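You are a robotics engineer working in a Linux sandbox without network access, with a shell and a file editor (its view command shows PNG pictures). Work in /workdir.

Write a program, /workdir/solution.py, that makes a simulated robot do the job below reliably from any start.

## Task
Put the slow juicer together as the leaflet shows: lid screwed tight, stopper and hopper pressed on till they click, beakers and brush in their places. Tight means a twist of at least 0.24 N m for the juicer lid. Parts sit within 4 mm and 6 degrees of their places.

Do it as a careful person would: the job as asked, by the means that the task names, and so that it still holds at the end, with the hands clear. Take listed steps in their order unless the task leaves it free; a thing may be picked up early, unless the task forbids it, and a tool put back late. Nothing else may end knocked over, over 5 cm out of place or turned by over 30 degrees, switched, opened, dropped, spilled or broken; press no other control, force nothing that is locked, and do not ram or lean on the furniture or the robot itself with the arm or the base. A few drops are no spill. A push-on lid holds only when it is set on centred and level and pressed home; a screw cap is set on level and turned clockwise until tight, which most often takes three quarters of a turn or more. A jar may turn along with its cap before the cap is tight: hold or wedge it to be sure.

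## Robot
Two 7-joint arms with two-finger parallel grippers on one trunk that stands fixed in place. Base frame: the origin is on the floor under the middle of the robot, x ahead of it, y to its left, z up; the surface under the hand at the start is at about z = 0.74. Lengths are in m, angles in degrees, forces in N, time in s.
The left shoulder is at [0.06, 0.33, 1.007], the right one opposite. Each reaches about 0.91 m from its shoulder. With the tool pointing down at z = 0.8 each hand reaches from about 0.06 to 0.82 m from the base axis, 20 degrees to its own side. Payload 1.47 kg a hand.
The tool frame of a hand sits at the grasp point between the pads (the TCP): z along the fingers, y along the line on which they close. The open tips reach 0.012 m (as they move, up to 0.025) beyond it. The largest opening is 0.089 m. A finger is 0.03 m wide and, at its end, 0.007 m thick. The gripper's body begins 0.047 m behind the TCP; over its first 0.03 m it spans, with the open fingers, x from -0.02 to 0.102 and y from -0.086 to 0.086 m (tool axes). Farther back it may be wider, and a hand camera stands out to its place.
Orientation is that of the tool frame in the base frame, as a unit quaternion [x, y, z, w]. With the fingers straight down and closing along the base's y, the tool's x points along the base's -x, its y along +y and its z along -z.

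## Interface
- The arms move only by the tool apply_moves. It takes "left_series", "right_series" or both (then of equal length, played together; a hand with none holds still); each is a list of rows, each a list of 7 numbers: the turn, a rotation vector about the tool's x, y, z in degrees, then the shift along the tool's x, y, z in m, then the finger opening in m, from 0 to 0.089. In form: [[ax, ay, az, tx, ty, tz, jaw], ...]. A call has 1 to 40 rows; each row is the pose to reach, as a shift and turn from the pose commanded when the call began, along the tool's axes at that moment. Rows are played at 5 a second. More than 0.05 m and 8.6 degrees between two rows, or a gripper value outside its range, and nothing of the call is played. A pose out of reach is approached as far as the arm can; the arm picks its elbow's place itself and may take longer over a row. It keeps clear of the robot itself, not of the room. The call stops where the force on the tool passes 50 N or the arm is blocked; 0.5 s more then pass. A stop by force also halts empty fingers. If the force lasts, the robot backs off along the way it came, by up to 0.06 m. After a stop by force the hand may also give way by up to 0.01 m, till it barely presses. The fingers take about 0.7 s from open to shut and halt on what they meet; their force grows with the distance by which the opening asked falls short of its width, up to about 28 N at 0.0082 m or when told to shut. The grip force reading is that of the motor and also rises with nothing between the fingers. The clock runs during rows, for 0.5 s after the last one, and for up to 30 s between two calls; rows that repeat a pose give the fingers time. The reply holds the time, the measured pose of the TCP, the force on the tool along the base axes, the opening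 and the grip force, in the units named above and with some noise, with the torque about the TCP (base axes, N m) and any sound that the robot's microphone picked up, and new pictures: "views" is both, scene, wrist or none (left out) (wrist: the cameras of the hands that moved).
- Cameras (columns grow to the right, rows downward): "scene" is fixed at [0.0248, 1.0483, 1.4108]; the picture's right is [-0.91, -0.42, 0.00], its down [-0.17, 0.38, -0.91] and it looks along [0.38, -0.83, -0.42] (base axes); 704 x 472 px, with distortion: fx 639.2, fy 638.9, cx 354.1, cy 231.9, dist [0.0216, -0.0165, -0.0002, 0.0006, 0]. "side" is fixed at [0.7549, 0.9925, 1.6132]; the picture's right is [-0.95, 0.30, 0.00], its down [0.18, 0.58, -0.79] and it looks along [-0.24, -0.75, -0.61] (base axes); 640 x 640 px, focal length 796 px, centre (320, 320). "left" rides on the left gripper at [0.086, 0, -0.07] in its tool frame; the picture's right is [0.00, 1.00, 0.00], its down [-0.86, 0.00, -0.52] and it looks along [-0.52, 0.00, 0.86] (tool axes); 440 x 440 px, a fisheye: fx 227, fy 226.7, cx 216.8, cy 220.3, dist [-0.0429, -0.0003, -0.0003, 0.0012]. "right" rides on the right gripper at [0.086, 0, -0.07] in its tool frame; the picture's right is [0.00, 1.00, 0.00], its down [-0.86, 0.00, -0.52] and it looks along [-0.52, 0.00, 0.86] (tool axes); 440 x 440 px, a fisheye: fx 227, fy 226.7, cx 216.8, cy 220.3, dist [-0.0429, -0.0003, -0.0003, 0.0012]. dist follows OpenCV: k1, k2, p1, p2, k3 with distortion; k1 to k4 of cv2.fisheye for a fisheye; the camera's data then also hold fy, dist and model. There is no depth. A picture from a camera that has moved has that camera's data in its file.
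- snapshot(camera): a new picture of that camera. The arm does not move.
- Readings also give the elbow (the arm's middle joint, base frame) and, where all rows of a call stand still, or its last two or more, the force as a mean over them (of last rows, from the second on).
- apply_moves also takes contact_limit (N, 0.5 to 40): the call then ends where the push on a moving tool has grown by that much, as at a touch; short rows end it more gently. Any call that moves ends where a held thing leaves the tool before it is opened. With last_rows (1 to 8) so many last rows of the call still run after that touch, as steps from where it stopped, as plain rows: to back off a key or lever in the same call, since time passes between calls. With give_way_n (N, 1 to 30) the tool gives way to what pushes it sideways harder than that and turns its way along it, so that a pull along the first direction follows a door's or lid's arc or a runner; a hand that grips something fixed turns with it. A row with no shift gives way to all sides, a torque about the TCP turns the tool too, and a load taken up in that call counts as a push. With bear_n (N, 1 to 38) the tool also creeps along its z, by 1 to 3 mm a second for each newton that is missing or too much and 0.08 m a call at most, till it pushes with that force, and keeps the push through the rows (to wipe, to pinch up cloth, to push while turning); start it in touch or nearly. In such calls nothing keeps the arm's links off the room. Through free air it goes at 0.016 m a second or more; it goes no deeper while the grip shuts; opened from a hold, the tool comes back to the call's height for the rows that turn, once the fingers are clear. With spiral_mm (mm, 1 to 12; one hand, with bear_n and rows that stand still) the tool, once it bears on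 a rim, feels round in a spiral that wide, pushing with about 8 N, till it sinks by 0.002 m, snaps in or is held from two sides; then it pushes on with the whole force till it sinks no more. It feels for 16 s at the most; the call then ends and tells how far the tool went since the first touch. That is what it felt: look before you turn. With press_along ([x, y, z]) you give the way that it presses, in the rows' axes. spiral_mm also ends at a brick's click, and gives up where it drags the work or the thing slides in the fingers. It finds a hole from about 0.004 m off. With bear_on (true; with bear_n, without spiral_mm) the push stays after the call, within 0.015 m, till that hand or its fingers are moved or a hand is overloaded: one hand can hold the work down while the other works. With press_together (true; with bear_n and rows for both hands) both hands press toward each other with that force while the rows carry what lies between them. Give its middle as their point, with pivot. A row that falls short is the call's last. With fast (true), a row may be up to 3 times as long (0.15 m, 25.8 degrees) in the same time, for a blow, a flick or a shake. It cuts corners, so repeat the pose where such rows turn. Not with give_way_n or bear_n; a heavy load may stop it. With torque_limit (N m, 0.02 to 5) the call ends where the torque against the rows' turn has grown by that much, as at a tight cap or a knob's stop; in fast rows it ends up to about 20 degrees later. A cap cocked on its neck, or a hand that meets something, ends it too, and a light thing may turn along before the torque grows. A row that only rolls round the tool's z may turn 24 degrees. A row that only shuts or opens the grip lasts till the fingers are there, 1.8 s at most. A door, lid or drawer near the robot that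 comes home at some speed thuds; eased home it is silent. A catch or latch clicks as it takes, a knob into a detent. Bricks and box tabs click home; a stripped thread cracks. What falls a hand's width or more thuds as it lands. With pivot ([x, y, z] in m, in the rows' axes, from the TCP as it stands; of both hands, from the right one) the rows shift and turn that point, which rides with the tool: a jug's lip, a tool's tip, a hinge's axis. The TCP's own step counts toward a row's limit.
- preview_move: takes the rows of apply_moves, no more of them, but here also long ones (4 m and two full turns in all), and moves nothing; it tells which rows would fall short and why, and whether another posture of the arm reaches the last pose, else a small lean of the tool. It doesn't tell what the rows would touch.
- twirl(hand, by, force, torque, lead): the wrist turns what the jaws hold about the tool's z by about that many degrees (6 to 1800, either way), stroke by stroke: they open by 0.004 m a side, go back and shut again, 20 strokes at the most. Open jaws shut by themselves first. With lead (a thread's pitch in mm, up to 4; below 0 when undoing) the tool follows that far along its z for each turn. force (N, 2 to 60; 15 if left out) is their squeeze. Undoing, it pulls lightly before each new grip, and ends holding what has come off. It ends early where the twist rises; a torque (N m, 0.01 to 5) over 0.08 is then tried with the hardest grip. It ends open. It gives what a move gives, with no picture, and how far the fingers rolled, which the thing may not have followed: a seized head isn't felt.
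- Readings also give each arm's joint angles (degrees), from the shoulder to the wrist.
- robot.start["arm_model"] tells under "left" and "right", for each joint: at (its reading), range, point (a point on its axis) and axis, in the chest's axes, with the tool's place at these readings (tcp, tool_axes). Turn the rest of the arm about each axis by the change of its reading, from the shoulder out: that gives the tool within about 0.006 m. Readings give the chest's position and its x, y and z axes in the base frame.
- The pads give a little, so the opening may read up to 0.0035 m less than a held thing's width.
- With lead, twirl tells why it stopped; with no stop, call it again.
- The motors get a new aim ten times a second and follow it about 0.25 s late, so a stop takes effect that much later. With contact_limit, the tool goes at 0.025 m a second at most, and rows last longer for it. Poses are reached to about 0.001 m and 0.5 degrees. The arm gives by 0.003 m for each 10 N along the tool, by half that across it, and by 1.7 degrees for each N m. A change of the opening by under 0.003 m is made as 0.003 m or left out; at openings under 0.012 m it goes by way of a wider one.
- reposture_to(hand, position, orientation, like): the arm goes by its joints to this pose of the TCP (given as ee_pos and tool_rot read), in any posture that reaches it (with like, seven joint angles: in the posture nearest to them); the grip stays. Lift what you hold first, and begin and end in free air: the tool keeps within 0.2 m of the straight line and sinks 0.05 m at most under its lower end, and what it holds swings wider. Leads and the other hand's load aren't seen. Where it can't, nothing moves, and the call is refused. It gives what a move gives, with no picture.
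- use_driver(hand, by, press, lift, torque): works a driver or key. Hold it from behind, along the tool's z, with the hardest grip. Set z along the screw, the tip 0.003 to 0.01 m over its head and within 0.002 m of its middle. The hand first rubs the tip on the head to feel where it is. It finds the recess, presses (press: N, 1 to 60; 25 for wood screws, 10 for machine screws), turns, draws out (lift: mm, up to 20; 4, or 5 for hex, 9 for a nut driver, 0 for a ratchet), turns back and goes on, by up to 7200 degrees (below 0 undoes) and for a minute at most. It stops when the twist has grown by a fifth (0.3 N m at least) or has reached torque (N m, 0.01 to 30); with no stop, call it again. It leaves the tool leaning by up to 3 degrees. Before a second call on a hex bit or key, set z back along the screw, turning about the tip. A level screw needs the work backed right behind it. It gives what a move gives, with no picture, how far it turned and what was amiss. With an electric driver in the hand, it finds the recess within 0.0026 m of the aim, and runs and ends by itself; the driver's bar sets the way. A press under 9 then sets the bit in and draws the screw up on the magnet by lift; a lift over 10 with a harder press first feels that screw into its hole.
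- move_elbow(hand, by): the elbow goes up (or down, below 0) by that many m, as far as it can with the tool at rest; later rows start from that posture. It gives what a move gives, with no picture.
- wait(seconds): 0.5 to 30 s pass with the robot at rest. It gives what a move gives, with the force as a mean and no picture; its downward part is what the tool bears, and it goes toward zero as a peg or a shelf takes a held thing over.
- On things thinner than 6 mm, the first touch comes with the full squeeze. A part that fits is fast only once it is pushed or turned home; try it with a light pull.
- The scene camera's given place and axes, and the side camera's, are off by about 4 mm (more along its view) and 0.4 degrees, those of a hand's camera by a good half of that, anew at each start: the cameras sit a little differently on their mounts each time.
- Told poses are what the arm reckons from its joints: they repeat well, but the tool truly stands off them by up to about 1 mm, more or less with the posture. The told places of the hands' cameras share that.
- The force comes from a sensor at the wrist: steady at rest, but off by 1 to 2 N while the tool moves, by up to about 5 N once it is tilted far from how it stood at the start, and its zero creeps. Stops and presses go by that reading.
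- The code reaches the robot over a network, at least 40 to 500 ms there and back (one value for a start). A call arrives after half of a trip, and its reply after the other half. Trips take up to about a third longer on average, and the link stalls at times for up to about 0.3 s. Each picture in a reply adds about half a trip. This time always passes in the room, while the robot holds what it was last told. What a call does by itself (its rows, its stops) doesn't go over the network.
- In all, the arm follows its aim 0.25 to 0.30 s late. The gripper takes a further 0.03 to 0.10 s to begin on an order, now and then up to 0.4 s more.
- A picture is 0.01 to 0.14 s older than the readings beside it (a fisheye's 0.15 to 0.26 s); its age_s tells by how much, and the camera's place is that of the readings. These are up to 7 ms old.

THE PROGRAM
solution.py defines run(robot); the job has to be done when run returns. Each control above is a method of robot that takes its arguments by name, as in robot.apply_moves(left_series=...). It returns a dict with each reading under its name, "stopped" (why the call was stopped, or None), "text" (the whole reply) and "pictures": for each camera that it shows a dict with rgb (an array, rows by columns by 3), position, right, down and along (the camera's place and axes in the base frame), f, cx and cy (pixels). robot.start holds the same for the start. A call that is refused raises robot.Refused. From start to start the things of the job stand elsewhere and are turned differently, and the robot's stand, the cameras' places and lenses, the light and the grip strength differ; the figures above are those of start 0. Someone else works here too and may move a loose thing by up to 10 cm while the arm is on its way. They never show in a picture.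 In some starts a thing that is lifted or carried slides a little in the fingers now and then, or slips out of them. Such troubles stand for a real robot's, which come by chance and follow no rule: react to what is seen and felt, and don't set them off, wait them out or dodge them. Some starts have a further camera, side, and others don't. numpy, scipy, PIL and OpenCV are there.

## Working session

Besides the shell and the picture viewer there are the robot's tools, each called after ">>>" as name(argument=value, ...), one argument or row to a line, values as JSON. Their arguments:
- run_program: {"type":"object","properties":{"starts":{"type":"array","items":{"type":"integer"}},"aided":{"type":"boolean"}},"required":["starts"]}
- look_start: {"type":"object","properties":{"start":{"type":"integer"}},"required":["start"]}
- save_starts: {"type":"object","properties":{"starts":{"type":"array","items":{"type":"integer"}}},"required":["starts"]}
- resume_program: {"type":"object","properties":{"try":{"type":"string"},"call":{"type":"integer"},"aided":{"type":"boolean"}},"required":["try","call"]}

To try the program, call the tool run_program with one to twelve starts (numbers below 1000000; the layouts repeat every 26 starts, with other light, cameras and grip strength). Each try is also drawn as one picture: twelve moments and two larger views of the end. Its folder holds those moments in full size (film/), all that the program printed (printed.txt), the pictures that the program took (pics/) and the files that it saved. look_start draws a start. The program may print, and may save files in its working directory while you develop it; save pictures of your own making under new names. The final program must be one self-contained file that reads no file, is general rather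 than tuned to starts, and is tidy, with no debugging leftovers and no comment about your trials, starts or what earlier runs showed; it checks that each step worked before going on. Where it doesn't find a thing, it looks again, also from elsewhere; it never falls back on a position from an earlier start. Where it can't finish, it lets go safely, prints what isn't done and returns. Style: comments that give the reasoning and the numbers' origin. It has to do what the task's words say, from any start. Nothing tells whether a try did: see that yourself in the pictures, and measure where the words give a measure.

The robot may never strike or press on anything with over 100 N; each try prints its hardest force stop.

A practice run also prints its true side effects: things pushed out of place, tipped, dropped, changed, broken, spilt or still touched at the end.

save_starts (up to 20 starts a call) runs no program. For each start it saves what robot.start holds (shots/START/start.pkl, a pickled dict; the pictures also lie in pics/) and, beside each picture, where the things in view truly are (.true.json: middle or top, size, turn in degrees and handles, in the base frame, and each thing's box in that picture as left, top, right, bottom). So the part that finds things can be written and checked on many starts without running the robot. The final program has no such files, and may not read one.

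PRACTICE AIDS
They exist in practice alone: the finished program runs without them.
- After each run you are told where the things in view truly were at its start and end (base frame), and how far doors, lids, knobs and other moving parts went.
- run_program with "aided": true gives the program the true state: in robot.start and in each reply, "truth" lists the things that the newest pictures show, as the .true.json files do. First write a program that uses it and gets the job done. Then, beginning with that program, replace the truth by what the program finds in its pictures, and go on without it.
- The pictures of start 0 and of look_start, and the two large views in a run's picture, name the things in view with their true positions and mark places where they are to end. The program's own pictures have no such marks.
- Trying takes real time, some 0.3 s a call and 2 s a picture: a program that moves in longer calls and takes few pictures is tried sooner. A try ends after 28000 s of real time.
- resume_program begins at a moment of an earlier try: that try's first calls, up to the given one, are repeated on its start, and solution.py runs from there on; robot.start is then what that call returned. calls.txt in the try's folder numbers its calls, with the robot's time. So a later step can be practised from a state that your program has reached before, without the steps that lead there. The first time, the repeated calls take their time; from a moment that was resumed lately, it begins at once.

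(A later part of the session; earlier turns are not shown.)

```bash
cd /workdir; cat src/40_sight* src/45_search*
```

```text
# ---------------------------------------------------------------------------
# Sight: the edges that a solid should show are laid over a hand camera's
# picture, and its pose is changed until they match the picture's own edges.
# ---------------------------------------------------------------------------

TABLE_SPOTS = np.array([(x, y, TABLE) for x in np.arange(0.22, 0.8, 0.02)
                        for y in np.arange(-0.45, 0.45, 0.02)])


def sample(image, pixels, method=cv2.INTER_LINEAR):
    """The image at an n x m array of pixels; 0 outside of it."""
    return cv2.remap(image, pixels.astype(np.float32), None, method)


class View:
    """One picture of a hand's fisheye camera, less what the balls over that hand cover."""

    def __init__(self, picture, mount, tool, balls):
        self.picture, self.tool = picture, tool
        axes = np.column_stack([picture[key] for key in ("right", "down", "along")])
        self.told = pose(picture["position"], Rotation.from_matrix(axes).as_matrix())
        self.remount(mount)
        self.image = cv2.GaussianBlur(np.float32(picture["rgb"]), (0, 0), 0.7)
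        self.usable = self.beside_hand(balls)
        # Edge direction as a doubled angle, so that light-dark and dark-light count alike.
        # Its length levels off at 1 from about 3 grey values a pixel, which is above the grain.
        gx, gy = (cv2.Scharr(self.image, -1, k, 1 - k) / 32 for k in (1, 0))
        xx, yy, xy = (np.mean(product, 2) for product in (gx * gx, gy * gy, gx * gy))
        self.flow = np.dstack([xx - yy, 2 * xy]) * (self.usable / (xx + yy + 5))[..., None]
        self.rough_flow = cv2.GaussianBlur(self.flow, (0, 0), 2.0)
        # Colours are taken against the grey table's, which cancels the light and the cast.
        table = self.project(TABLE_SPOTS[self.shows(TABLE_SPOTS)])
        grey = np.median(sample(self.image, table[None]) if len(table) else self.image, (0, 1))
        r, g, b = np.moveaxis(np.log((self.image + 8) / (grey + 8)), 2, 0)
        self.tint = np.dstack([(r + g + b) / 3, r - g, b - g])

    def remount(self, mount):
        """Allow for the camera sitting off its told place by this shift and turn."""
        self.T = self.told @ small(mount)
        self.eye = self.T[:3, 3]

    def project(self, P):
        lens, Q = self.picture, (P - self.eye) @ self.T[:3, :3]
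        out = np.hypot(Q[..., 0], Q[..., 1]) + 1e-9
        angle = np.arctan2(out, Q[..., 2])
        scale = angle * np.polyval([*lens["dist"][::-1], 1], angle ** 2) / out
        return Q[..., :2] * scale[..., None] * (lens["f"], lens["fy"]) + (lens["cx"], lens["cy"])

    def beside_hand(self, balls):
        """1 where the picture shows the room: in the lens's circle, and off the own hand."""
        lens, mask = self.picture, np.zeros(self.image.shape[:2], np.uint8)
        cv2.circle(mask, (int(lens["cx"]), int(lens["cy"])), int(1.04 * lens["f"]), 1, -1)
        mask[:2] = mask[-2:] = mask[:, :2] = mask[:, -2:] = 0
        middles = carry(self.tool, balls[:, :3])
        for middle, (u, v), (_, _, z, radius) in zip(middles, self.project(middles), balls):
            if z > CAMERA_AT[2]:
                size = lens["f"] * (radius + 2 * MM) / norm(middle - self.eye)
                cv2.circle(mask, (round(u), round(v)), round(size), 0, -1)
        return np.float32(cv2.morphologyEx(mask, cv2.MORPH_OPEN, np.ones((11, 11), np.uint8)))

    def shows(self, P, others=()):
        """Whether points are in the picture, and not behind any (solid, pose) of the others."""
        u, v = np.clip(self.project(P) + 0.5, 0, len(self.usable) - 1).astype(int).T
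        shown = self.usable[v, u] > 0
        for solid, T in others:
            back = inverse(T)
            shown[shown] = ~solid.hides(carry(back, P[shown]), carry(back, self.eye)[0])
        return shown

    def edges(self, solid, T, others=()):
        """The solid's edges that this picture should show, some four pixels apart."""
        eye = carry(inverse(T), self.eye)[0]
        P, D = solid.edges(eye, np.clip(norm(eye - solid.middle) / 60, 2 * MM, 5 * MM))
        shown = self.shows(carry(T, P), others)
        return P[shown], D[shown]

    def lay(self, P, D, T):
        """Pixels and directions in the picture of edges at a pose, or at a stack of poses."""
        pixels = self.project(carry(T, P))
        return pixels, unit(self.project(carry(T, P + D * MM)) - pixels)

    def agreement(self, pixels, way, rough):
        flow, u, v = sample(self.rough_flow if rough else self.flow, pixels), way[..., 0], way[..., 1]
        return np.sum(flow[..., 0] * (v * v - u * u) - flow[..., 1] * (2 * u * v), -1)

    def support(self, P, D, poses, rough=False):
        """For each pose, how many of the edge points lie on an edge that runs their way."""
        return self.agreement(*self.lay(P, D, poses), rough)

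    def shifted(self, P, shifts):
        """Pixels of points after each of many short shifts, taken as linear for speed."""
        rates = (self.project(P + MM * np.eye(3)[:, None]) - self.project(P)) / MM
        return np.float32(self.project(P)) + np.tensordot(np.float32(shifts), np.float32(rates), 1)

    def without(self, things, others):
        """A copy with the edges of known things wiped out, so that nothing else can claim them."""
        view, keep = copy(self), np.ones_like(self.usable)
        for solid, T in things:
            pixels, way = self.lay(*self.edges(solid, T, others), T)
            cv2.polylines(keep, np.int32(np.stack([pixels - 2 * way, pixels + 2 * way], 1) + 0.5), False, 0, 4)
        view.flow = self.flow * keep[..., None]
        view.rough_flow = cv2.GaussianBlur(view.flow, (0, 0), 2.0)
        return view

    def likeness(self, colour):
        """How much each pixel has this colour. Shade and gloss halve or double brightness and hue."""
        hue = colour[1:]
        strength = np.clip(self.tint[..., 1:] @ hue / (hue @ hue + 1e-6), 0.5, 2)
        off_hue = norm(self.tint[..., 1:] - strength[..., None] * hue) / (0.05 + 0.1 * norm(hue))
        return np.float32(np.exp(-(off_hue ** 2 + ((self.tint[..., 0] - colour[0]) / 0.45) ** 2) / 2))

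    def match(self, P, D, T, window):
        """The picture's edge within a window (pixels) of each point: place, normal, weight."""
        pixels, way = self.lay(P, D, T)
        normal, offsets = way[:, ::-1] * [1, -1], np.arange(-window - 1, window + 1.1, 0.5)
        line = pixels[:, None] + offsets[:, None] * normal[:, None]
        colours = sum(sample(self.image, line + k * way[:, None], cv2.INTER_CUBIC)
                      for k in (-1.2, 0, 1.2)) / 3
        slope = norm(colours[:, 2:] - colours[:, :-2]) / np.sqrt(3)
        offsets, inner = offsets[2:-2], slope[:, 1:-1]
        peak = (inner >= slope[:, 2:]) & (inner > slope[:, :-2])
        best = np.argmax(peak * np.sqrt(inner) * np.exp(-(offsets / window) ** 2), 1)
        each = np.arange(len(P))
        before, at, after = (slope[each, best + k] for k in range(3))
        found = peak[each, best]
        offset = offsets[best] + found * (before - after) / np.minimum(before - 2 * at + after, -1e-6) / 4
        return pixels + offset[:, None] * normal, normal, found * np.clip((at - 1) / 5, 0, 1)


def least_squares(misses, weights, x, spread):
    """The x that makes misses(x) (pixels) small, with outliers played down.

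    Each x is expected within its spread of 0. Neighbouring edge points err alike, so a
    point counts as if it were good to one pixel only.
    """
    free = np.flatnonzero(spread)
    x = np.array(x, float)
    for _ in range(3):
        miss = misses(x)
        J = np.column_stack([(misses(x + 1e-5 * (np.arange(len(x)) == k)) - miss) / 1e-5
                             for k in free])
        w = weights / (1 + (miss / 0.7) ** 2)
        x[free] -= np.linalg.solve(J.T @ (J * w[:, None]) + np.diag(spread[free] ** -2.0),
                                   J.T @ (w * miss) + x[free] / spread[free] ** 2)
    return x


def twist(x=0.0, y=0.0, z=0.0, about_x=0.0, about_y=0.0, about_z=0.0):
    """Shifts (mm) and turns (degrees) as small() takes them; of lists, every combination."""
    grid = np.stack(np.meshgrid(x, y, z, about_x, about_y, about_z), -1).reshape(-1, 6)
    return np.squeeze(grid * np.repeat([MM, np.pi / 180], 3))


def steps(reach, step):
    return np.arange(-reach, reach + step / 2, step)


def scatter(seen, frame, local, spread):
    """The offset that the pictures bear out best, from ever closer scatters round the best so far."""
    random, count = np.random.default_rng(0), sum(len(P) for _, P, _ in seen)
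    skip, best = count // 200 + 1, np.zeros((1, 6))
    for width in (1.3, 0.6, 0.3, 0.15):
        draws = 40 * np.count_nonzero(spread) ** 2
        tries = np.vstack([np.zeros(6), best,
                           random.choice(best, draws) + width * spread * random.normal(size=(draws, 6))])
        poses = frame @ small(tries) @ local
        merit = sum(view.support(P[::skip], D[::skip], poses, width > 0.5) for view, P, D in seen)
        # The fewer points there are, the less they can speak for an unlikely offset.
        doubt = norm(tries / (spread + 1e-9)) ** 2 / min(count, 300)
        best = tries[np.argsort(doubt - merit * skip / count)[:12]]
    return best[0]


def fit(views, solid, T, others, frame, spread):
    """Match a solid that is thought to be at T; it may be off by the spread along frame's axes.

    Gives its pose, the share of its edge points that the pictures bear out, and their number.
    """
    seen = [(view, *view.edges(solid, T, others)) for view in views]
    seen = [entry for entry in seen if len(entry[1]) > 5]
    count = sum(len(P) for _, P, _ in seen)
    if not count:
        return T, 0.0, 0
    local = inverse(frame) @ T
    x = scatter(seen, frame, local, spread)
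    for window in (3, 2, 1.5):
        found = [view.match(P, D, frame @ small(x) @ local, window) for view, P, D in seen]

        def misses(x):
            moved = frame @ small(x) @ local
            return np.concatenate([np.sum((view.project(carry(moved, P)) - pixels) * normal, 1)
                                   for (view, P, _), (pixels, normal, _) in zip(seen, found)])

        x = least_squares(misses, np.concatenate([f[2] for f in found]), x, spread)
    T = frame @ small(x) @ local
    return T, sum(view.support(P, D, T[None])[0] for view, P, D in seen) / count, count


def rough_mount(view):
    """How a camera sits off its told place, to a millimetre, from where it sees its open fingers."""
    whole = View(view.picture, np.zeros(6), view.tool, np.zeros((0, 4)))
    seen = fit([whole], OPEN_PADS, view.tool, [], whole.T, twist(3, 3, 7))[0]
    return np.r_[(view.tool - seen)[:3, 3] @ whole.T[:3, :3], 0, 0, 0]


def calibrate(views, mount, things):
    """A camera's mount more closely, from its views of (solid, pose) things.

    Only the true mount lets each thing stand at one spot in the views from all sides.
    """
    spread = np.concatenate([twist(3, 3, 3, 0.3, 0.3, 0.3)] + [twist(5, 5, about_z=3)] * len(things))
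    x = np.r_[mount, np.zeros(6 * len(things))]
    seen = [(view, k, *view.edges(*thing, things[:k] + things[k + 1:]))
            for view in views for k, thing in enumerate(things)]
    seen = [entry for entry in seen if len(entry[2]) > 10]

    def arrange(x):
        for view in views:
            view.remount(x[:6])
        return np.array([T for _, T in things]) @ small(x[6:].reshape(-1, 6))

    for window in (3, 2, 1.5, 1.5):
        poses = arrange(x)
        found = [view.match(P, D, poses[k], window) for view, k, P, D in seen]

        def misses(x):
            moved = arrange(x)
            return np.concatenate([np.sum((view.project(carry(moved[k], P)) - pixels) * normal, 1)
                                   for (view, k, P, _), (pixels, normal, _) in zip(seen, found)])

        x = least_squares(misses, np.concatenate([f[2] for f in found]), x, spread)
    arrange(x)
    return x[:6]


# ---------------------------------------------------------------------------
# Finding a part anywhere: colour and unexplained edges narrow down where to
# try its own edges, and the spots where those match best are fitted closely.
# ---------------------------------------------------------------------------

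CELL = 0.06                               # a part's edges look much the same within such a cube
SLIDES = twist(steps(30, 4), steps(30, 4))[:, :3]
SHIFTS = twist(steps(27, 6), steps(27, 6), steps(27, 6))[:, :3]
# Directions of a part's axis, spread over the sphere some 20 degrees apart by the golden angle.
ATTITUDES = np.array([turn("z", 137.5 * k) @ turn("y", np.degrees(np.arccos(1 - k / 49.5)))
                      for k in range(100)])


def is_lying(T):
    return 20 < tilt_of(T) < 160


def middle_of(part, T):
    """The point half way up a part's axis."""
    return carry(T, part.solid.middle * UP)[0]


def nearest_views(views, point, count, others=()):
    showing = [view for view in views if view.shows(point[None])[0]]
    return sorted(showing, key=lambda view: norm(view.eye - point)
                  - view.shows(point[None], others)[0])[:count]


def edge_score(views, solid, T, poses):
    """The share of the edges, as they show at T, that the views bear out at each of the poses."""
    seen = [(view, *view.edges(solid, T)) for view in views]
    count = sum(len(P) for _, P, _ in seen)
    skip = count // 400 + 1
    support = (view.support(P[::skip], D[::skip], poses) for view, P, D in seen if len(P))
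    return sum(support, np.zeros(len(poses))) * skip / (count + 10)


def tuft_stripes(views, T):
    """How plainly the cross stripes of the tufts show where a brush at T has its bristles."""
    spots = T @ small(twist(y=(7, 9, 11), z=range(82, 110)))
    return sum(view.support(np.zeros((1, 3)), np.eye(3)[1], spots).clip(0).mean() for view in views)


def spin_to_match(views, part, T):
    """T turned about the part's own axis to where its spouts, ribs or bristles show."""
    near = nearest_views(views, middle_of(part, T), 4)
    if part is BRUSH and is_lying(T) and abs(T[2, 1]) < 1e-6:          # on either side of its head
        return max(T @ SPINS[::12], key=lambda side: tuft_stripes(near, side))
    if not part.period:
        return T
    spins, tries = T @ SPINS[:part.period // 15], small(twist(about_z=steps(6, 3)))
    scores = np.array([edge_score(near, part.solid, spin, spin @ tries) for spin in spins])
    k, j = np.unravel_index(scores.argmax(), scores.shape)
    return spins[k] @ tries[j]


class Sighting:
    """A part matched near the pose T, from which it may be off by the spread along frame's axes."""

    def __init__(self, views, part, T, others, frame, spread):
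        self.T, self.score, self.count = fit(views, part.solid, T, others, frame, spread)
        # A part that is there bears out over half of its edges; clutter reaches a third.
        self.sure = self.count >= 15 and self.score > 0.38


def sight_resting(views, part, T, others, reach=4):
    """Match a part that may have slid (mm) and turned a little on what it rests on."""
    return Sighting(views, part, T, others, pose(middle_of(part, T)),
                    twist(reach, reach, about_z=4 if part.period or is_lying(T) else 0))


def sight_either(views, part, T, others, frame, close, wide):
    """Match within the close spread, unless the wide one clearly does better."""
    near, far = (Sighting(views, part, T, others, frame, spread) for spread in (close, wide))
    far = Sighting(views, part, far.T, others, frame, wide / 3)     # its edges as they now show
    far.score -= 0.03 + 0.4 / np.sqrt(far.count + 1)                # what freedom gains by chance
    return far if far.score > near.score else near


class Search:
    """A search for one part in views; `fresh` are the same without the edges of the others."""

    def __init__(self, part, views, fresh, others):
        self.part, self.views, self.fresh, self.others = part, views, fresh, others
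        self.hues = {view: np.dstack([view.likeness(part.colour) * view.usable, view.usable])
                     for view in fresh}
        self.spots = part.body.points[::len(part.body.points) // 40 + 1]
        self.outline = cache(self.outline)

    def outline(self, distance, tilt):
        """Some 60 points of the body's edges as they show from so many cm and degrees off its axis."""
        body = self.part.body
        P, D = body.edges(body.middle * UP + turn("y", tilt)[:3, 2] * distance / 100, 3 * MM)
        return P[::len(P) // 70 + 1], D[::len(P) // 70 + 1]

    def shade(self, views, T, shifts):
        """How much of the part's colour shows where it would be after each of the shifts."""
        hue, seen = sum(sample(self.hues[view], view.shifted(carry(T, self.spots), shifts)).sum(1)
                        for view in views).T
        return hue / (seen + 5)

    def guess(self, views, T, shifts, rough):
        """The merit of the best of the shifts from T, and the pose there."""
        support, count = 0, 10
        for view in views:
            x, y, z = carry(inverse(T), view.eye)[0] - self.part.body.middle * UP
            P, D = self.outline(5 * round(norm([x, y, z]) * 20), 4 * round(np.degrees(np.arctan2(np.hypot(x, y), z)) / 4))
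            facing = T @ turn("z", np.degrees(np.arctan2(y, x)))
            pixels = view.shifted(carry(facing, P), shifts)
            support = support + view.agreement(pixels, np.float32(view.lay(P, D, facing)[1]), rough)
            count = count + sample(view.usable, pixels).sum(1)
        best = np.argsort(-support / count)[:20]
        merit = (support / count)[best] + 0.2 * self.shade(views, T, shifts[best])
        return merit.max(), pose(shifts[best[merit.argmax()]]) @ T

    def promise(self, cells):
        """How many unexplained edges in the part's colour the second worst view has at each cell."""
        amounts = []
        for view in self.fresh:
            edges = cv2.blur(norm(view.rough_flow) * cv2.dilate(self.hues[view][..., 0], None), (9, 9))
            pixels = view.project(cells[:, None] + SHIFTS[::7])
            amounts.append(np.where(view.shows(cells, self.others), sample(edges, pixels).max(1), np.nan))
        amounts = np.sort(amounts, 0)
        return np.nan_to_num(np.fmax(amounts[0], amounts[min(1, len(amounts) - 1)]))

    def fits_in(self, T):
        """Whether a part at T is neither in the table nor in the others."""
        P = carry(T, self.part.body.points)
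        depths = [P[:, 2] - TABLE] + [solid.distance(carry(inverse(at), P)) for solid, at in self.others]
        return np.mean(np.min(depths, 0) < -1 * MM) < 0.15

    def examine(self, T, close):
        """(merit, sighting) of a close match near T. The part may lean on something."""
        part, near = self.part, nearest_views(self.views, middle_of(self.part, T), 5)
        for _ in range(2 if part.period else 1):
            T = spin_to_match(near, part, T)
            T = Sighting(near, part, T, self.others, pose(middle_of(part, T)), close).T
        wide = close if part is BASE else twist(4, 4, 7, 7, 7, 4)
        seen = sight_either(near, part, T, self.others, pose(middle_of(part, T)), close / 2, wide)
        fresh = nearest_views(self.fresh, middle_of(part, seen.T), 5)
        if not (fresh and seen.sure and self.fits_in(seen.T)):
            return 0, seen
        # Most of its edges have to be its own, and some of its colour has to show.
        own = fit(fresh, part.solid, seen.T, self.others, seen.T, twist(0.1))[1]
        shade = self.shade(fresh, seen.T, np.zeros((1, 3)))[0]
        return (own > 0.3 and shade > 0.15) * (seen.score + own + 0.5 * shade), seen

    def likeliest(self, poses, close):
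        """The best of the sightings near these poses, or None if none is beyond doubt."""
        merit, seen = max((self.examine(T, close) for T in poses), key=lambda found: found[0],
                          default=(0, None))
        return seen if merit > 1.0 else None

    def best(self, cells, poses, shifts, close):
        """The likeliest sighting at one of the poses, shifted to one of the cells."""
        promise, guesses = self.promise(cells), []
        for k in np.argsort(-promise)[:40]:
            if promise[k] > 0.3 * promise.max():
                near = nearest_views(self.fresh, cells[k], 4, self.others)
                guesses += [self.guess(near, pose(cells[k]) @ T, shifts, shifts is SHIFTS) for T in poses]
        guesses.sort(key=lambda guess: -guess[0])
        guesses = [guess for guess in guesses[:40] if self.fits_in(guess[1])][:8]
        return self.likeliest([T for merit, T in guesses if merit > 0.75 * guesses[0][0]], close)

    def on_table(self, cells, rests):
        """cells: their middles, half a cell over the table."""
        poses = [shift(z=-cells[0, 2]) @ spin @ rest for rest in rests
                 for spin in (SPINS if is_lying(rest) else SPINS[:1])]
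        return self.best(cells, poses, SLIDES, twist(4, 4, about_z=5))

    def anyhow(self, cells):
        """The part may have come to rest on, in or against something, at any angle."""
        poses = ATTITUDES @ shift(z=-self.part.solid.middle[2])
        return self.best(cells, poses, SHIFTS, twist(4, 4, 4, 7, 7, 7))
```

```bash
cd /workdir; cat src/60_arm* src/20_body*; cat dev/hooks.py dev/ev.sh dev/seg.sh dev/pr.sh dev/resume.py dev/go.py
```

```text
# ---------------------------------------------------------------------------
# One arm: its calls to the robot, and the planning of its ways
# ---------------------------------------------------------------------------

# Loose parts may be moved unseen, so hands travel above the tallest of them, which is 96 mm.
CRUISE = TABLE + 0.115


class Setback(Exception):
    """A step did not go as planned; look again and have another try."""


def underside(tools, balls):
    return (carry(tools, balls[:, :3])[..., 2] - balls[:, 3]).min(-1)


def aloft(tools, balls):
    """The tool poses, raised as far as it takes for all the balls to be at cruising height."""
    raised = tools.copy()
    raised[..., 2, 3] += np.maximum(0, CRUISE - underside(tools, balls))
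    return raised


def ball_gap(middles, radii, others, other_radii):
    """The least gap between two sets of balls, for each of n postures."""
    squares = (np.sum(middles ** 2, -1)[..., None] + np.sum(others ** 2, -1)[..., None, :]
               - 2 * middles @ np.swapaxes(others, -1, -2))
    return (np.sqrt(np.abs(squares)) - radii[:, None] - other_radii).min((-1, -2))


class Arm:
    def __init__(self, robot, side, world):
        self.robot, self.side, self.world = robot, side, world
        self.chain = Chain(robot.start, side)
        self.inward = -np.sign(self.chain.shoulder[1])
        self.column = self.chain.shoulder - np.outer([0.0, 0.07, 0.14, 0.21], UP)
        self.other = None
        self.mount = np.zeros(6)
        self.jaw = OPEN
        self.held = self.grip = None      # the part in the fingers, and how it was taken
        self.hold = None                  # its pose in the tool frame
        self.clicked = False
        self.read(robot.start)
        self.aim = self.T                 # the pose from which the next rows count
        # At rest the hand hangs close before its own shoulder, clear of the other arm's work.
        rest = pose(self.chain.shoulder + [0.24, 0, 0.04]) @ turn("z", 180) @ POINT_DOWN
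        self.resting = self.chain.postures(rest[None], np.radians([10 * self.inward]))[0][0]

    # -- calls

    def read(self, reply):
        def own(key):
            return np.array(reply[f"{self.side}_{key}"])

        self.T = pose(own("ee_pos"), Rotation.from_quat(own("tool_rot")).as_matrix())
        self.q, self.width = np.radians(own("joint angles")), float(own("width"))
        self.force, self.torque = own("wrist_force"), own("torque")
        self.stopped, self.text = reply["stopped"], reply["text"]

    def call(self, control, aim, **arguments):
        """One call to the robot. aim is the pose that it commands if nothing stops it, if known."""
        self.read(getattr(self.robot, control)(**arguments))
        # Rows count from the commanded pose, which the reading lags by up to 1 mm.
        arrived = aim is not None and not self.stopped and apart(self.T, aim)[0] < 4 * MM
        self.aim = aim if arrived else self.T
        self.clicked |= bool(re.search("heard:.*(snap|click)", self.text))
        if self.held and (self.width < self.grip.width / 3 or "left the tool" in self.text):
            lost, self.held = self.held, None
            self.world.lose(lost, standing(*middle_of(lost, self.T @ self.hold)[:2]))
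            raise Setback(f"the {lost.name} slipped out of the fingers")

    def play(self, poses, **options):
        rows = inverse(self.aim) @ np.array(poses)
        spins = Rotation.from_matrix(rows[:, :3, :3]).as_rotvec(degrees=True)
        series = np.c_[spins, rows[:, :3, 3], np.full(len(rows), self.jaw)].tolist()
        self.call("apply_moves", None if "bear_n" in options else poses[-1],
                  **{f"{self.side}_series": series}, **options)

    def line(self, A, B, step):
        distance, angle = apart(A, B)
        count = int(max(distance / step, angle / 6)) + 1
        return [between(A, B, (k + 1) / count) for k in range(count)]

    def move(self, *goals, step=0.02, **options):
        """Straight from goal to goal, a step a row. Tells whether nothing stopped it."""
        poses = [T for A, B in zip((self.aim, *goals), goals) for T in self.line(A, B, step)]
        for first in range(0, len(poses), 40):
            self.play(poses[first:first + 40], **options)
            if self.stopped:
                return False
        return True

    def bear_down(self, newtons, **options):
        """Press straight down for a second, however the tool leans."""
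        self.play([self.aim] * 5, bear_n=newtons, press_along=(-self.aim[2, :3]).tolist(), **options)

    def set_jaw(self, jaw):
        if jaw != self.jaw:
            self.jaw = jaw
            self.play([self.aim])

    def wait(self):
        self.call("wait", self.aim, seconds=0.5)

    def look(self):
        self.wait()                       # a picture is up to 0.26 s older than its readings
        picture = self.robot.snapshot(camera=self.side)["pictures"][self.side]
        return View(picture, self.mount, self.T, hand_balls(self.width))

    # -- clearance

    def balls(self):
        """Balls over the hand and what it holds, in the tool frame."""
        balls = hand_balls(self.width)
        if self.held:
            load = carry(self.hold, self.held.solid.points)
            balls = np.vstack([balls, np.c_[load, np.full(len(load), 2 * MM)]])
        return balls

    def body(self, q):
        """Middles and radii of a few balls over the whole arm, for the other one to avoid."""
        tools, points, axes = self.chain.forward(q[None])
        links, radii = self.chain.link_balls(points, axes)
        return (np.vstack([links[0], self.column, carry(tools[0], HAND_HULL[:, :3])]),
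                np.r_[radii, [COLUMN] * len(self.column), HAND_HULL[:, 3]])

    def gaps(self, q, other, balls=None):
        """Clearances (n x k) of postures from the robot itself and, for links and balls, from the room."""
        tools, points, axes = self.chain.forward(q)
        links, radii = self.chain.link_balls(points, axes)
        sizes = HAND_HULL if balls is None else balls
        hand = carry(tools, sizes[:, :3])
        gaps = [self.world.gaps(links, radii).min(1),
                ball_gap(links, radii, *other) - 0.02,
                ball_gap(hand, sizes[:, 3], *other) - 0.02,
                ball_gap(hand, sizes[:, 3], links[:, :4], radii[:4]) - 0.01,
                ball_gap(hand, sizes[:, 3], self.column, COLUMN) - 0.01]
        if balls is not None:
            gaps += [self.world.hand_gap(tools, balls), underside(tools, balls) - (CRUISE - 0.035)]
        return np.column_stack(gaps)

    # -- planning

    def follow(self, q, paths, other=None):
        """The cost of following each path of tool poses (n x m) from each posture.

        It grows with tightness and stretch, and is infinite where the arm cannot follow.
        The other arm is at rest, unless its posture is given.
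        """
        other = self.other.body(self.other.resting if other is None else other)
        able, gap, bend = True, AMPLE, np.inf
        for goals in np.swapaxes(paths, 0, 1):
            q, reached = self.chain.solve(q, goals, rounds=7)
            able = able & reached & self.chain.easy(q)
            gap, bend = np.minimum(gap, self.gaps(q, other).min(1)), np.minimum(bend, q[:, 3])
        stretch = np.maximum(0, (60 - np.degrees(bend)) / 12) ** 2
        return np.where(able & (gap > 4 * MM), 3 * (1 - gap / AMPLE) + stretch, np.inf)

    def reach(self, paths, cost, other=None):
        """For each path, the best posture to begin it in, and its cost added to the one given."""
        swivels = self.inward * np.array([10.0, 30.0, 55.0, -15.0])
        costs = np.full((len(paths), len(swivels)), np.inf)
        firsts = np.zeros((*costs.shape, 7))
        path, choice = np.nonzero(np.isfinite(cost)[:, None] & (costs > 0))
        if len(path):
            firsts[path, choice], able = self.chain.postures(paths[path, 0], np.radians(swivels[choice]))
            path, choice = path[able], choice[able]
        if len(path):
            costs[path, choice] = (cost[path] + 0.15 * choice
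                                   + self.follow(firsts[path, choice], paths[path], other))
        return firsts[np.arange(len(paths)), costs.argmin(1)], costs.min(1)

    def detours(self, q, other, balls):
        """Free postures above q, and drawn in from it toward the shoulder or the table's middle."""
        tool = self.chain.forward(q[None])[0][0]
        pulls = [far * unit((self.chain.shoulder + toward - tool[:3, 3]) * [1, 1, 0])
                 for toward, fars in ((0, (0.0, 0.04, 0.14)), ([0.33, 0.2 * self.inward, 0], (0.08, 0.2)))
                 for far in fars]
        goals = np.array([pose(rise * UP + pull) @ tool
                          for rise in (0.0, 0.05, 0.12, 0.2, 0.3) for pull in pulls])[1:]
        found, reached = self.chain.solve(np.tile(q, (len(goals), 1)), goals, rounds=14)
        return found[reached & self.chain.easy(found) & (self.gaps(found, other, balls) > 0).all(1)]

    def legs(self, a, b):
        """The postures that part the way from a to b into calls of reposture_to.

        Each stays well within what that control allows, so it has no cause to go another way.
        """
        path = self.chain.forward(np.linspace(a, b, 15))[0][:, :3, 3]
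        if (norm(path - np.linspace(path[0], path[-1], 15)).max() < 0.13
                and path[:, 2].min() > path[[0, -1], 2].min() - 0.03):
            return [b]
        return self.legs(a, (a + b) / 2) + self.legs((a + b) / 2, b)

    def route(self, goal):
        """The quickest clear way to a posture: the postures to pass, joint by joint."""
        other, balls = self.other.body(self.other.q), self.balls()
        nodes = np.vstack([self.q, goal, *(self.detours(q, other, balls) for q in (self.q, goal))])
        ends, at_ends = self.chain.forward(nodes[:2])[0][:, :3, 3], self.gaps(nodes[:2], other, balls)

        @cache
        def clear(a, b):
            q = np.linspace(nodes[a], nodes[b], int(np.abs(nodes[b] - nodes[a]) @ LEVERS / 0.02) + 3)
            path = self.chain.forward(q)[0][:, :3, 3]
            # Close to a tight end the way may be as tight; farther off it keeps 2 cm.
            need = np.min(at_ends.clip(None, 0.012) - 3 * MM + 0.1 * norm(path[:, None] - ends)[..., None], 1)
            return all((self.gaps(q[k::3], other, balls) >= need[k::3].clip(None, 0.02)).all()
                       for k in range(3))

        moves = np.abs(nodes[:, None] - nodes)
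        seconds = 1.2 + moves.max(2) / 0.9 + 0.2 * norm(moves)    # 1.2 s a call, 0.9 rad a second
        while (before := dijkstra(seconds, indices=1, return_predecessors=True)[1])[0] >= 0:
            way = [0]
            while way[-1] != 1:
                way.append(before[way[-1]])
            blocked = next(((a, b) for a, b in zip(way, way[1:]) if not clear(a, b)), None)
            if not blocked:
                return [q for a, b in zip(way, way[1:]) for q in self.legs(nodes[a], nodes[b])]
            seconds[blocked] = seconds[blocked[::-1]] = np.inf
        raise Setback(f"no clear way for the {self.side} arm")

    def rise(self):
        """Straight up to cruising height, or as near to it as the arm reaches."""
        way = np.linspace(self.aim, aloft(self.aim, self.balls()), 8)
        q, reached = self.chain.solve(np.tile(self.q, (len(way), 1)), way, rounds=12)
        high = way[max(np.flatnonzero(reached & self.chain.easy(q)), default=0)]
        if high[2, 3] > self.aim[2, 3] + 8 * MM:
            self.move(high)

    def swing(self, q, halvings=3):
        """One leg of a route. The robot keeps wider margins, and refuses fewer short legs."""
        tool = self.chain.forward(q[None])[0][0]
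        try:
            self.call("reposture_to", tool, hand=self.side, position=tool[:3, 3].tolist(),
                      orientation=Rotation.from_matrix(tool[:3, :3]).as_quat().tolist(),
                      like=np.degrees(q).tolist())
        except self.robot.Refused:
            if halvings:
                self.swing((self.q + q) / 2, halvings - 1)
                self.swing(q, halvings - 1)
            else:
                self.move(tool, contact_limit=5)
        if self.stopped or apart(self.T, tool)[0] > 0.01:
            raise Setback(f"the {self.side} arm was held up on its way")

    def travel(self, goal):
        if np.abs(goal - self.q).max() > np.radians(2):
            self.rise()
            for q in self.route(goal):
                self.swing(q)

    def rest(self):
        self.travel(self.resting)


# ---------------------------------------------------------------------------
# The robot's body: kinematics, and balls that cover hand and arm
# ---------------------------------------------------------------------------

OPEN = 0.089
CAMERA_AT = np.array([0.086, 0.0, -0.07])
POINT_DOWN = turn("y", 180)               # fingers down, camera on the robot's side
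# The pads of the open fingers (mm, tool frame), measured in the hands' pictures.
OPEN_PADS = Solid(*[Block((-14.3, 14.3), (44.6, 53.3), (-28.2, 10.7), yaw) for yaw in (0, 180)])


def tip_depth(jaw):
    """How far the tips reach beyond the TCP: they swing on 55 mm links, 12 to 25 mm."""
    return np.sqrt(0.055 ** 2 - (jaw / 2 - 0.009) ** 2) - 0.030


def row_of_balls(a, b, count):
    return np.linspace(a, b, count)


def finger_balls(jaw):
    """Balls (x, y, z, radius in the tool frame) over both fingers and their links."""
    y, z = jaw / 2 / MM, tip_depth(jaw) / MM
    side = np.vstack(
        [row_of_balls((-13, y + 3.5, z - back, 3.5), (13, y + 3.5, z - back, 3.5), 5)
         for back in (3, 13, 24, 35)]
        + [row_of_balls((x, y + 6, z - 12, 4), (x, y + 10, z - 44, 8), 4) for x in (-8, 8)]
        + [row_of_balls((0, y + 18, z - 52, 9), (0, y + 33, z - 78, 9), 3)])
    return np.vstack([side, side * [1, -1, 1, 1]]) * MM


PALM_BALLS = np.vstack(
    [row_of_balls((x, -41, -57, 12), (x, 41, -57, 12), 6) for x in (-12, 12)]
    + [row_of_balls((0, -27, -80, 31), (0, 27, -80, 31), 3),
       row_of_balls((0, -17, -112, 36), (0, 17, -112, 36), 2),
       row_of_balls((0, 0, -140, 42), (0, 0, -255, 44), 5),
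       [(0, 42, -160, 14)],                                              # cable gland
       row_of_balls((-48, -10, -90, 15), (-48, 10, -90, 15), 2),         # box on the back
       row_of_balls((-48, -10, -107, 15), (-48, 10, -107, 15), 2),
       row_of_balls((45, 0, -113, 8), (70, 0, -94, 8), 3),               # camera's rod
       [(88, 0, -78, 21)]]) * MM                                         # camera

HAND_HULL = np.array([(0, -35, -20, 50), (0, 35, -20, 50), (0, 0, -90, 66), (0, 0, -170, 56),
                      (78, 0, -84, 34)]) * MM                            # the same, roughly


def hand_balls(jaw):
    return np.vstack([finger_balls(jaw), PALM_BALLS])


# Balls over the links, measured in the fixed cameras' pictures. Each set hangs on one
# hinge: (index of the hinge, index of the roll joint along the link, balls), a ball being
# (forward, outward along the hinge, along the link, radius) in mm from the hinge's point.
LINK_BALLS = (
    (1, 2, [(0, -65, 0, 62), (0, -70, 70, 52), (0, -55, 135, 56), (0, 0, 160, 58)]),
    (3, 2, [(-45, -10, -55, 54), (0, 0, 0, 54)]),
    (3, 4, [(0, 64, 0, 50), (40, 66, 50, 44), (72, 60, 105, 46), (78, -5, 120, 52),
            (78, 10, 185, 50)]),
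    (5, 4, [(0, 20, -105, 48), (0, 45, -55, 44), (0, 48, 0, 46), (0, -5, 0, 48)]),
)
COLUMN = 0.066                            # radius of the pillar under each shoulder
LEVERS = np.array([0.5, 0.7, 0.4, 0.5, 0.3, 0.35, 0.1])     # hand's travel for a radian of a joint


class Chain:
    """Kinematics of one arm, for many postures at a time (radians, shape n x 7)."""

    def __init__(self, start, side):
        model = start["arm_model"][side]
        chest = pose(start["chest position"], np.array(start["chest axes"]).T)
        self.rest = np.radians(model["at"])
        self.low, self.high = np.radians(model["range"]).T
        self.points = carry(chest, np.array(model["point"]))
        self.axes = unit(np.array(model["axis"]) @ chest[:3, :3].T)
        tool = chest @ pose(model["tcp"], np.array(model["tool_axes"]).T)
        self.tool = pose(tool[:3, 3], Rotation.from_matrix(tool[:3, :3]).as_matrix())
        self.cross = np.array([np.cross(np.eye(3), a) for a in self.axes])
        self.shoulder = self.points[1]
        self.sense = np.sign(self.axes[0, 2])       # the left arm is the right one's mirror image

    def forward(self, q):
        """Tool poses, and a point on and the axis of each joint."""
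        R, t = np.tile(np.eye(3), (len(q), 1, 1)), np.zeros((len(q), 3))
        points, axes = np.empty((2, len(q), 7, 3))
        for i, K in enumerate(self.cross):
            points[:, i], axes[:, i] = R @ self.points[i] + t, R @ self.axes[i]
            a = (q[:, i] - self.rest[i])[:, None, None]
            R = R @ (np.eye(3) + np.sin(a) * K + (1 - np.cos(a)) * (K @ K))
            t = points[:, i] - R @ self.points[i]
        T = np.tile(np.eye(4), (len(q), 1, 1))
        T[:, :3, :3], T[:, :3, 3] = R, t
        return T @ self.tool, points, axes

    def solve(self, q, goals, swivel=None, rounds=5):
        """Postures that reach the goals from q, and whether they do.

        Without swivel the joints change as little as they can, which is how the robot
        itself follows rows. With it, the elbow leans so many radians to the arm's left.
        """
        for _ in range(rounds):
            T, points, axes = self.forward(q)
            spin = Rotation.from_matrix(goals[:, :3, :3] @ np.swapaxes(T[:, :3, :3], 1, 2))
            miss = np.hstack([goals[:, :3, 3] - T[:, :3, 3], 0.3 * spin.as_rotvec()])
            J = np.concatenate([np.cross(axes, T[:, None, :3, 3] - points), 0.3 * axes], 2)
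            if swivel is not None:
                elbow, wrist = points[:, 3] - self.shoulder, points[:, 5] - self.shoulder
                left = unit(np.cross(UP, wrist))
                across = (np.cos(swivel)[:, None] * left
                          - np.sin(swivel)[:, None] * np.cross(unit(wrist), left))
                share = np.sum(elbow * wrist, 1) / np.sum(wrist * wrist, 1)
                rate = np.cross(axes, points[:, 3:4] - points) * (np.arange(7) < 3)[:, None]
                rate -= (share[:, None, None] * np.cross(axes, points[:, 5:6] - points)
                         * (np.arange(7) < 4)[:, None])
                J = np.concatenate([J, rate @ across[:, :, None]], 2)
                miss = np.c_[miss, -np.sum(across * elbow, 1)]
            error = norm(miss)
            if error.max() < 0.05 * MM:
                break
            damping = (1e-5 + 0.1 * error ** 2)[:, None, None] * np.eye(miss.shape[1])
            step = (J @ np.linalg.solve(np.swapaxes(J, 1, 2) @ J + damping, miss[..., None]))[..., 0]
            q = q + step / np.maximum(1, np.abs(step).max(1) / 0.5)[:, None]
        return q, error < 0.7 * MM

    def postures(self, goals, swivel):
        """Elbow-up postures for the goals, with the last joint within its one turn."""
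        away = goals[:, :3, 3] - 0.25 * goals[:, :3, 2] - self.shoulder
        q = np.tile(np.radians([0.0, 25, 0, 95, 0, 60, 0]), (len(goals), 1))
        q[:, 0] = self.sense * (np.arctan2(away[:, 1], away[:, 0]) + swivel)
        q[:, 2] = -self.sense * swivel
        rest = np.swapaxes(self.forward(q)[0], 1, 2)[:, :3, :3] @ goals[:, :3, :3]
        q[:, 6] = self.sense * np.arctan2(rest[:, 1, 0] - rest[:, 0, 1], rest[:, 0, 0] + rest[:, 1, 1])
        q, reached = self.solve(q, goals, swivel, rounds=22)
        q[:, 6] = wrap(q[:, 6], 2 * np.pi)
        return q, reached & self.easy(q)

    def easy(self, q):
        """Off the joints' ends, and off the straight elbow, which lies at 23 degrees."""
        spare = np.minimum(q - self.low, self.high - q).min(-1)
        return (spare > np.radians(7)) & (q[..., 3] > np.radians(34))

    def link_balls(self, points, axes):
        """Middles (n x k x 3) and radii of the balls over the arm's links."""
        middles, radii = [], []
        for hinge, roll, balls in LINK_BALLS:
            balls = np.array(balls) * MM
            y, z = axes[:, hinge], self.sense * axes[:, roll]
            frame = np.stack([np.cross(y, z) * (1 if roll == 2 else -1), -self.sense * y, z], 1)
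            middles.append(points[:, None, hinge] + balls[:, :3] @ frame)
            radii.append(balls[:, 3])
        return np.concatenate(middles, 1), np.concatenate(radii)


# ===== DEV HOOKS =====
import pickle, sys, time, traceback
np.set_printoptions(precision=1, suppress=True, linewidth=200)
TRUE_NAME = {'base': 'juicer base'}
ALL = {p.name: p for p in (BASE,) + STEPS}
LOG = []
STATE = {'truth': None, 'n': 0, 'pic': 0, 't': 0, 'job': None}
OFFS = {'juicing bowl': (-0.0015, 0.0095), 'cleaning brush': (0, 0.0035), 'auger': (0.0005, 0.00085)}
def true_of(part, truth=None):
    for t in (truth or STATE['truth'] or []):
        if t['name'] == TRUE_NAME.get(part.name, part.name): return t
def centre_of(part, T):
    return carry(T, np.array([*OFFS.get(part.name, (0, 0)), part.solid.height / 2]))[0]
def true_pose(part, t):
    T = turn('z', t['yaw'])
    if part is BRUSH and t['tilt'] > 45: T = T @ turn('x', -90) @ turn('z', 90)
    T[:3, 3] = t['centre'] - centre_of(part, T)
    return T
def descr(part, T):
    c = centre_of(part, T); t = true_of(part)
    s = f"c={c*1e3} yaw={yaw_of(T):.1f} tilt={tilt_of(T):.1f}"
    if t: s += f" | err={(c-t['centre'])*1e3} tyaw={t['yaw']} ttilt={t['tilt']}"
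    return s
class Spy:
    def __init__(s, r): s.r = r; s.start = r.start; s.Refused = r.Refused
    def __getattr__(s, name):
        def call(**kw):
            try: rep = getattr(s.r, name)(**kw); STATE['n'] += 1
            except s.Refused as e:
                print('REFUSED', name, e, {k: np.round(v, 3).tolist() if isinstance(v, list) else v for k, v in kw.items()}); raise
            STATE['t'] = rep.get('time', STATE['t'])
            if name == 'snapshot':
                STATE['truth'] = rep.get('truth'); return rep
            side = kw.get('hand') or ('left' if 'left_series' in kw else 'right' if 'right_series' in kw else STATE.get('side', 'left')); STATE['side'] = side
            extra = [l for l in rep['text'].split('\n') if l and not l.startswith(('time', 'left_', 'right_', 'chest', 'pictures')) and 'joints allow' not in l]
            opts = {k: (len(v) if k.endswith('series') else v) for k, v in kw.items() if k not in ('hand', 'position', 'orientation', 'like', 'press_along', 'seconds')}
            print(f"    #{STATE['n']} t={rep['time']:.1f} {name[:5]} {side[0]} p={np.array(rep[side+'_ee_pos'])*1e3} F={rep[side+'_wrist_force']} M={rep[side+'_torque']} w={rep[side+'_width']*1e3:.1f} q={np.round(rep[side+'_joint angles']).astype(int).tolist()} {opts} {extra or ''}")
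            return rep
        return call
def wrap_method(cls, name, after):
    f = getattr(cls, name)
    def g(self, *a, **k):
        t = time.process_time(); r = f(self, *a, **k); after(self, r, time.process_time() - t, *a); return r
    setattr(cls, name, g)
def _look(arm, view, dt, *a):
    w = arm.world
    LOG.append(dict(n=STATE['n'], side=arm.side, tool=arm.T, jaw=arm.width, mount=arm.mount, truth=STATE['truth'], at={p.name: T for p, T in w.at.items()},
                    held=arm.held and arm.held.name, hold=arm.hold, fitted=[p.name for p in w.fitted], fastened=[p.name for p in w.fastened], grip=arm.held and arm.held.grips.index(arm.grip), lost={p.name: T for p, T in w.lost.items()}, wall=w.wall, leaflet=w.leaflet,
                    mounts={a.side: a.mount for a in (arm, arm.other)}, jaws={a.side: a.jaw for a in (arm, arm.other)}, cam={k: v for k, v in view.picture.items() if k != 'rgb'}))
def brief(p, r): return f"{p.name} s={r.score:.2f} n={r.count} {'' if r.sure else 'UNSURE '}{descr(p, r.T)}"
def wrap_fn(name, after):
    f = globals()[name]
    def g(*a, **k):
        r = f(*a, **k); after(r, sys._getframe(1 + (sys._getframe(1).f_code.co_name == 'measure')).f_code.co_name, *a); return r
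    globals()[name] = g
def install():
    wrap_method(Arm, 'look', _look)
    wrap_fn('sight_resting', lambda r, by, v, p, *a: print(f"  {by} {brief(p, r)}"))
    wrap_fn('sight_either', lambda r, by, v, p, T, *a: by != "examine" and print(f"  {by} {brief(p, r)} d={apart(T, r.T)[0]*1e3:.1f}"))
    wrap_method(Planner, 'first_move', lambda j, r, dt, p: print(f"PLAN {p.name} " + (f"cost={r[0].cost:.1f} {r[0].arm.side} grip={p.grips.index(r[0].grip)} pitch={180-tilt_of(r[0].grip.tools[r[0].index]):.0f}" + ('' if r[1] is None else f" RELAY {r[1][:2,3]*1e3} tilt={tilt_of(r[1]):.0f}") if r[0] else 'none') + f" {dt:.1f}s"))
    wrap_method(Planner, 'carriage', lambda j, r, dt, *a: r[1] is None and print("PLAN carriage none"))
    wrap_fn('in_place', lambda r, by, p, T, seat, slack: print(f"  in_place {p.name} {r} off={(middle_of(p, T) - middle_of(p, seat))*1e3} tilt={tilt_of(T):.1f} yaw={yaw_of(inverse(seat) @ T):.1f}"))
    wrap_method(Search, 'examine', lambda j, r, dt, *a: print(f"  search {brief(j.part, r[1])} merit={r[0]:.2f}"))
    wrap_method(Scout, 'find_room', lambda j, r, dt, *a: print(f"ROOM wall={j.world.wall:.3f} leaflet={j.world.leaflet[:2,3]*1e3} {yaw_of(j.world.leaflet):.1f}"))
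    wrap_method(Scout, 'hunt', lambda j, r, dt, p: print(f"HUNT {p.name} {descr(p, j.world.at[p])} {dt:.0f}s"))
def restore(job, l):
    w = job.world; w.at = {ALL[n]: T for n, T in l['at'].items()}; w.fitted = {ALL[n] for n in l['fitted']}; w.wall, w.leaflet = l['wall'], l['leaflet']
    STATE['n'] = l['n']; w.fastened = {ALL[n] for n in l['fastened']}; w.lost = {ALL[n]: T for n, T in l.get('lost', {}).items()}
    for a in job.arms:
        a.mount, a.jaw = l['mounts'][a.side], l['jaws'][a.side]
        if a.side == l['side'] and l['held']: a.held, a.hold = ALL[l['held']], l['hold']; a.grip = a.held.grips[l['grip']]
    return job.arms[l['side'] == 'right']
RESUME = None
_run = run
def run(robot):
    install()
    try:
        spy = Spy(robot)
        if RESUME:
            l, st = pickle.loads(__import__('base64').b64decode(RESUME))
            spy.start = {**st, **robot.wait(seconds=0.5)}; job = Job(spy); arm = restore(job, l); STATE['n'] += 1
            go_on(job, arm)
        else:
            _run(spy)
    except Exception:
        print(traceback.format_exc())
    try: pickle.dump([robot.snapshot(camera=c).get('truth') for c in ('scene', 'right')], open('end.pkl', 'wb'))
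    except Exception: pass
    pickle.dump(LOG, open('log.pkl', 'wb'))
    print('cpu', time.process_time()); print(' ' * 2600)
#!/bin/sh
# ev.sh RUN START : events only
/workdir/dev/pr.sh $1 $2 | awk '/^ #/{n=$1} {print (/^ #/ ? "" : n " ") $0}' | grep -vE ' search |TOUCH$|heard: snap|rose to the torque' | grep -E 'UNSURE|Setback|HUNT|REFUSED|Not done|together|Trace|Error|heard|stopped|out of reach|cpu|PLAN.*(none|RELAY|grip=1)|in_place.*False|spiral' | sed 's/ yaw=[-0-9.]* / /; s/M=\[[^]]*\] //; s/ tyaw=[-0-9.]*//' | cut -c1-${3:-170}
#!/bin/sh
# seg.sh RUN START FROM TO
/workdir/dev/pr.sh $1 $2 | awk -v a=$3 -v b=$4 '/^ #/{n=substr($1,2)+0} n>=a && n<=b' | grep -v ' review ' | sed 's/ t=[0-9.]*//; s/ tyaw=[-0-9.]*//; s/the \(left\|right\) tool went since the first touch/went/; s/stopped in row \([0-9]*\) ([a-z]* hand)/stop\1/' | cut -c1-${5:-210}
#!/bin/sh
# pr.sh RUN START : compact print-out
sed -e 's/ q=\[[^]]*\]//; s/_series//; s/: the force on the tool changed by as much as was asked.*/ TOUCH/; s/; the commanded pose[^]]*//; s/  */ /g; s/contact_limit/cl/; s/'"'"'\(left\|right\)'"'"': //' /workdir/runs/$(printf %03d $1)_start${2:-*}/printed.txt | sed "s/'size': [^]]*\], //g; s/'name': //g; s/, 'foot_top_z'[^}]*//g"
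# resume.py RUN.START CALL extra.py : dev build that goes on from the look with that call number; extra.py defines go_on(job, arm)
import sys,glob,pickle,base64,os
run,st=map(int,sys.argv[1].split('.')); L=pickle.load(open(f'/workdir/runs/{run:03d}_start{st}/log.pkl','rb'))
l=[l for l in L if l['n']==int(sys.argv[2])][0]; l.setdefault('fastened',[n for n in l['fitted'] if n[-3:] in ('per','lid')]); l.setdefault('grip',0)
st=pickle.load(open(f"/workdir/shots/{st if os.path.exists(f'/workdir/shots/{st}') else st%26}/start.pkl",'rb')); st={k:st[k] for k in ('arm_model','chest position','chest axes')}
os.system(f'/workdir/dev/build.sh dev {sys.argv[3]}')
open('/workdir/solution.py','a').write(f"\nRESUME = {base64.b64encode(pickle.dumps((l,st)))!r}\n")

def go_on(job, arm):
    job.scout.survey = lambda: None
    job.run()
```

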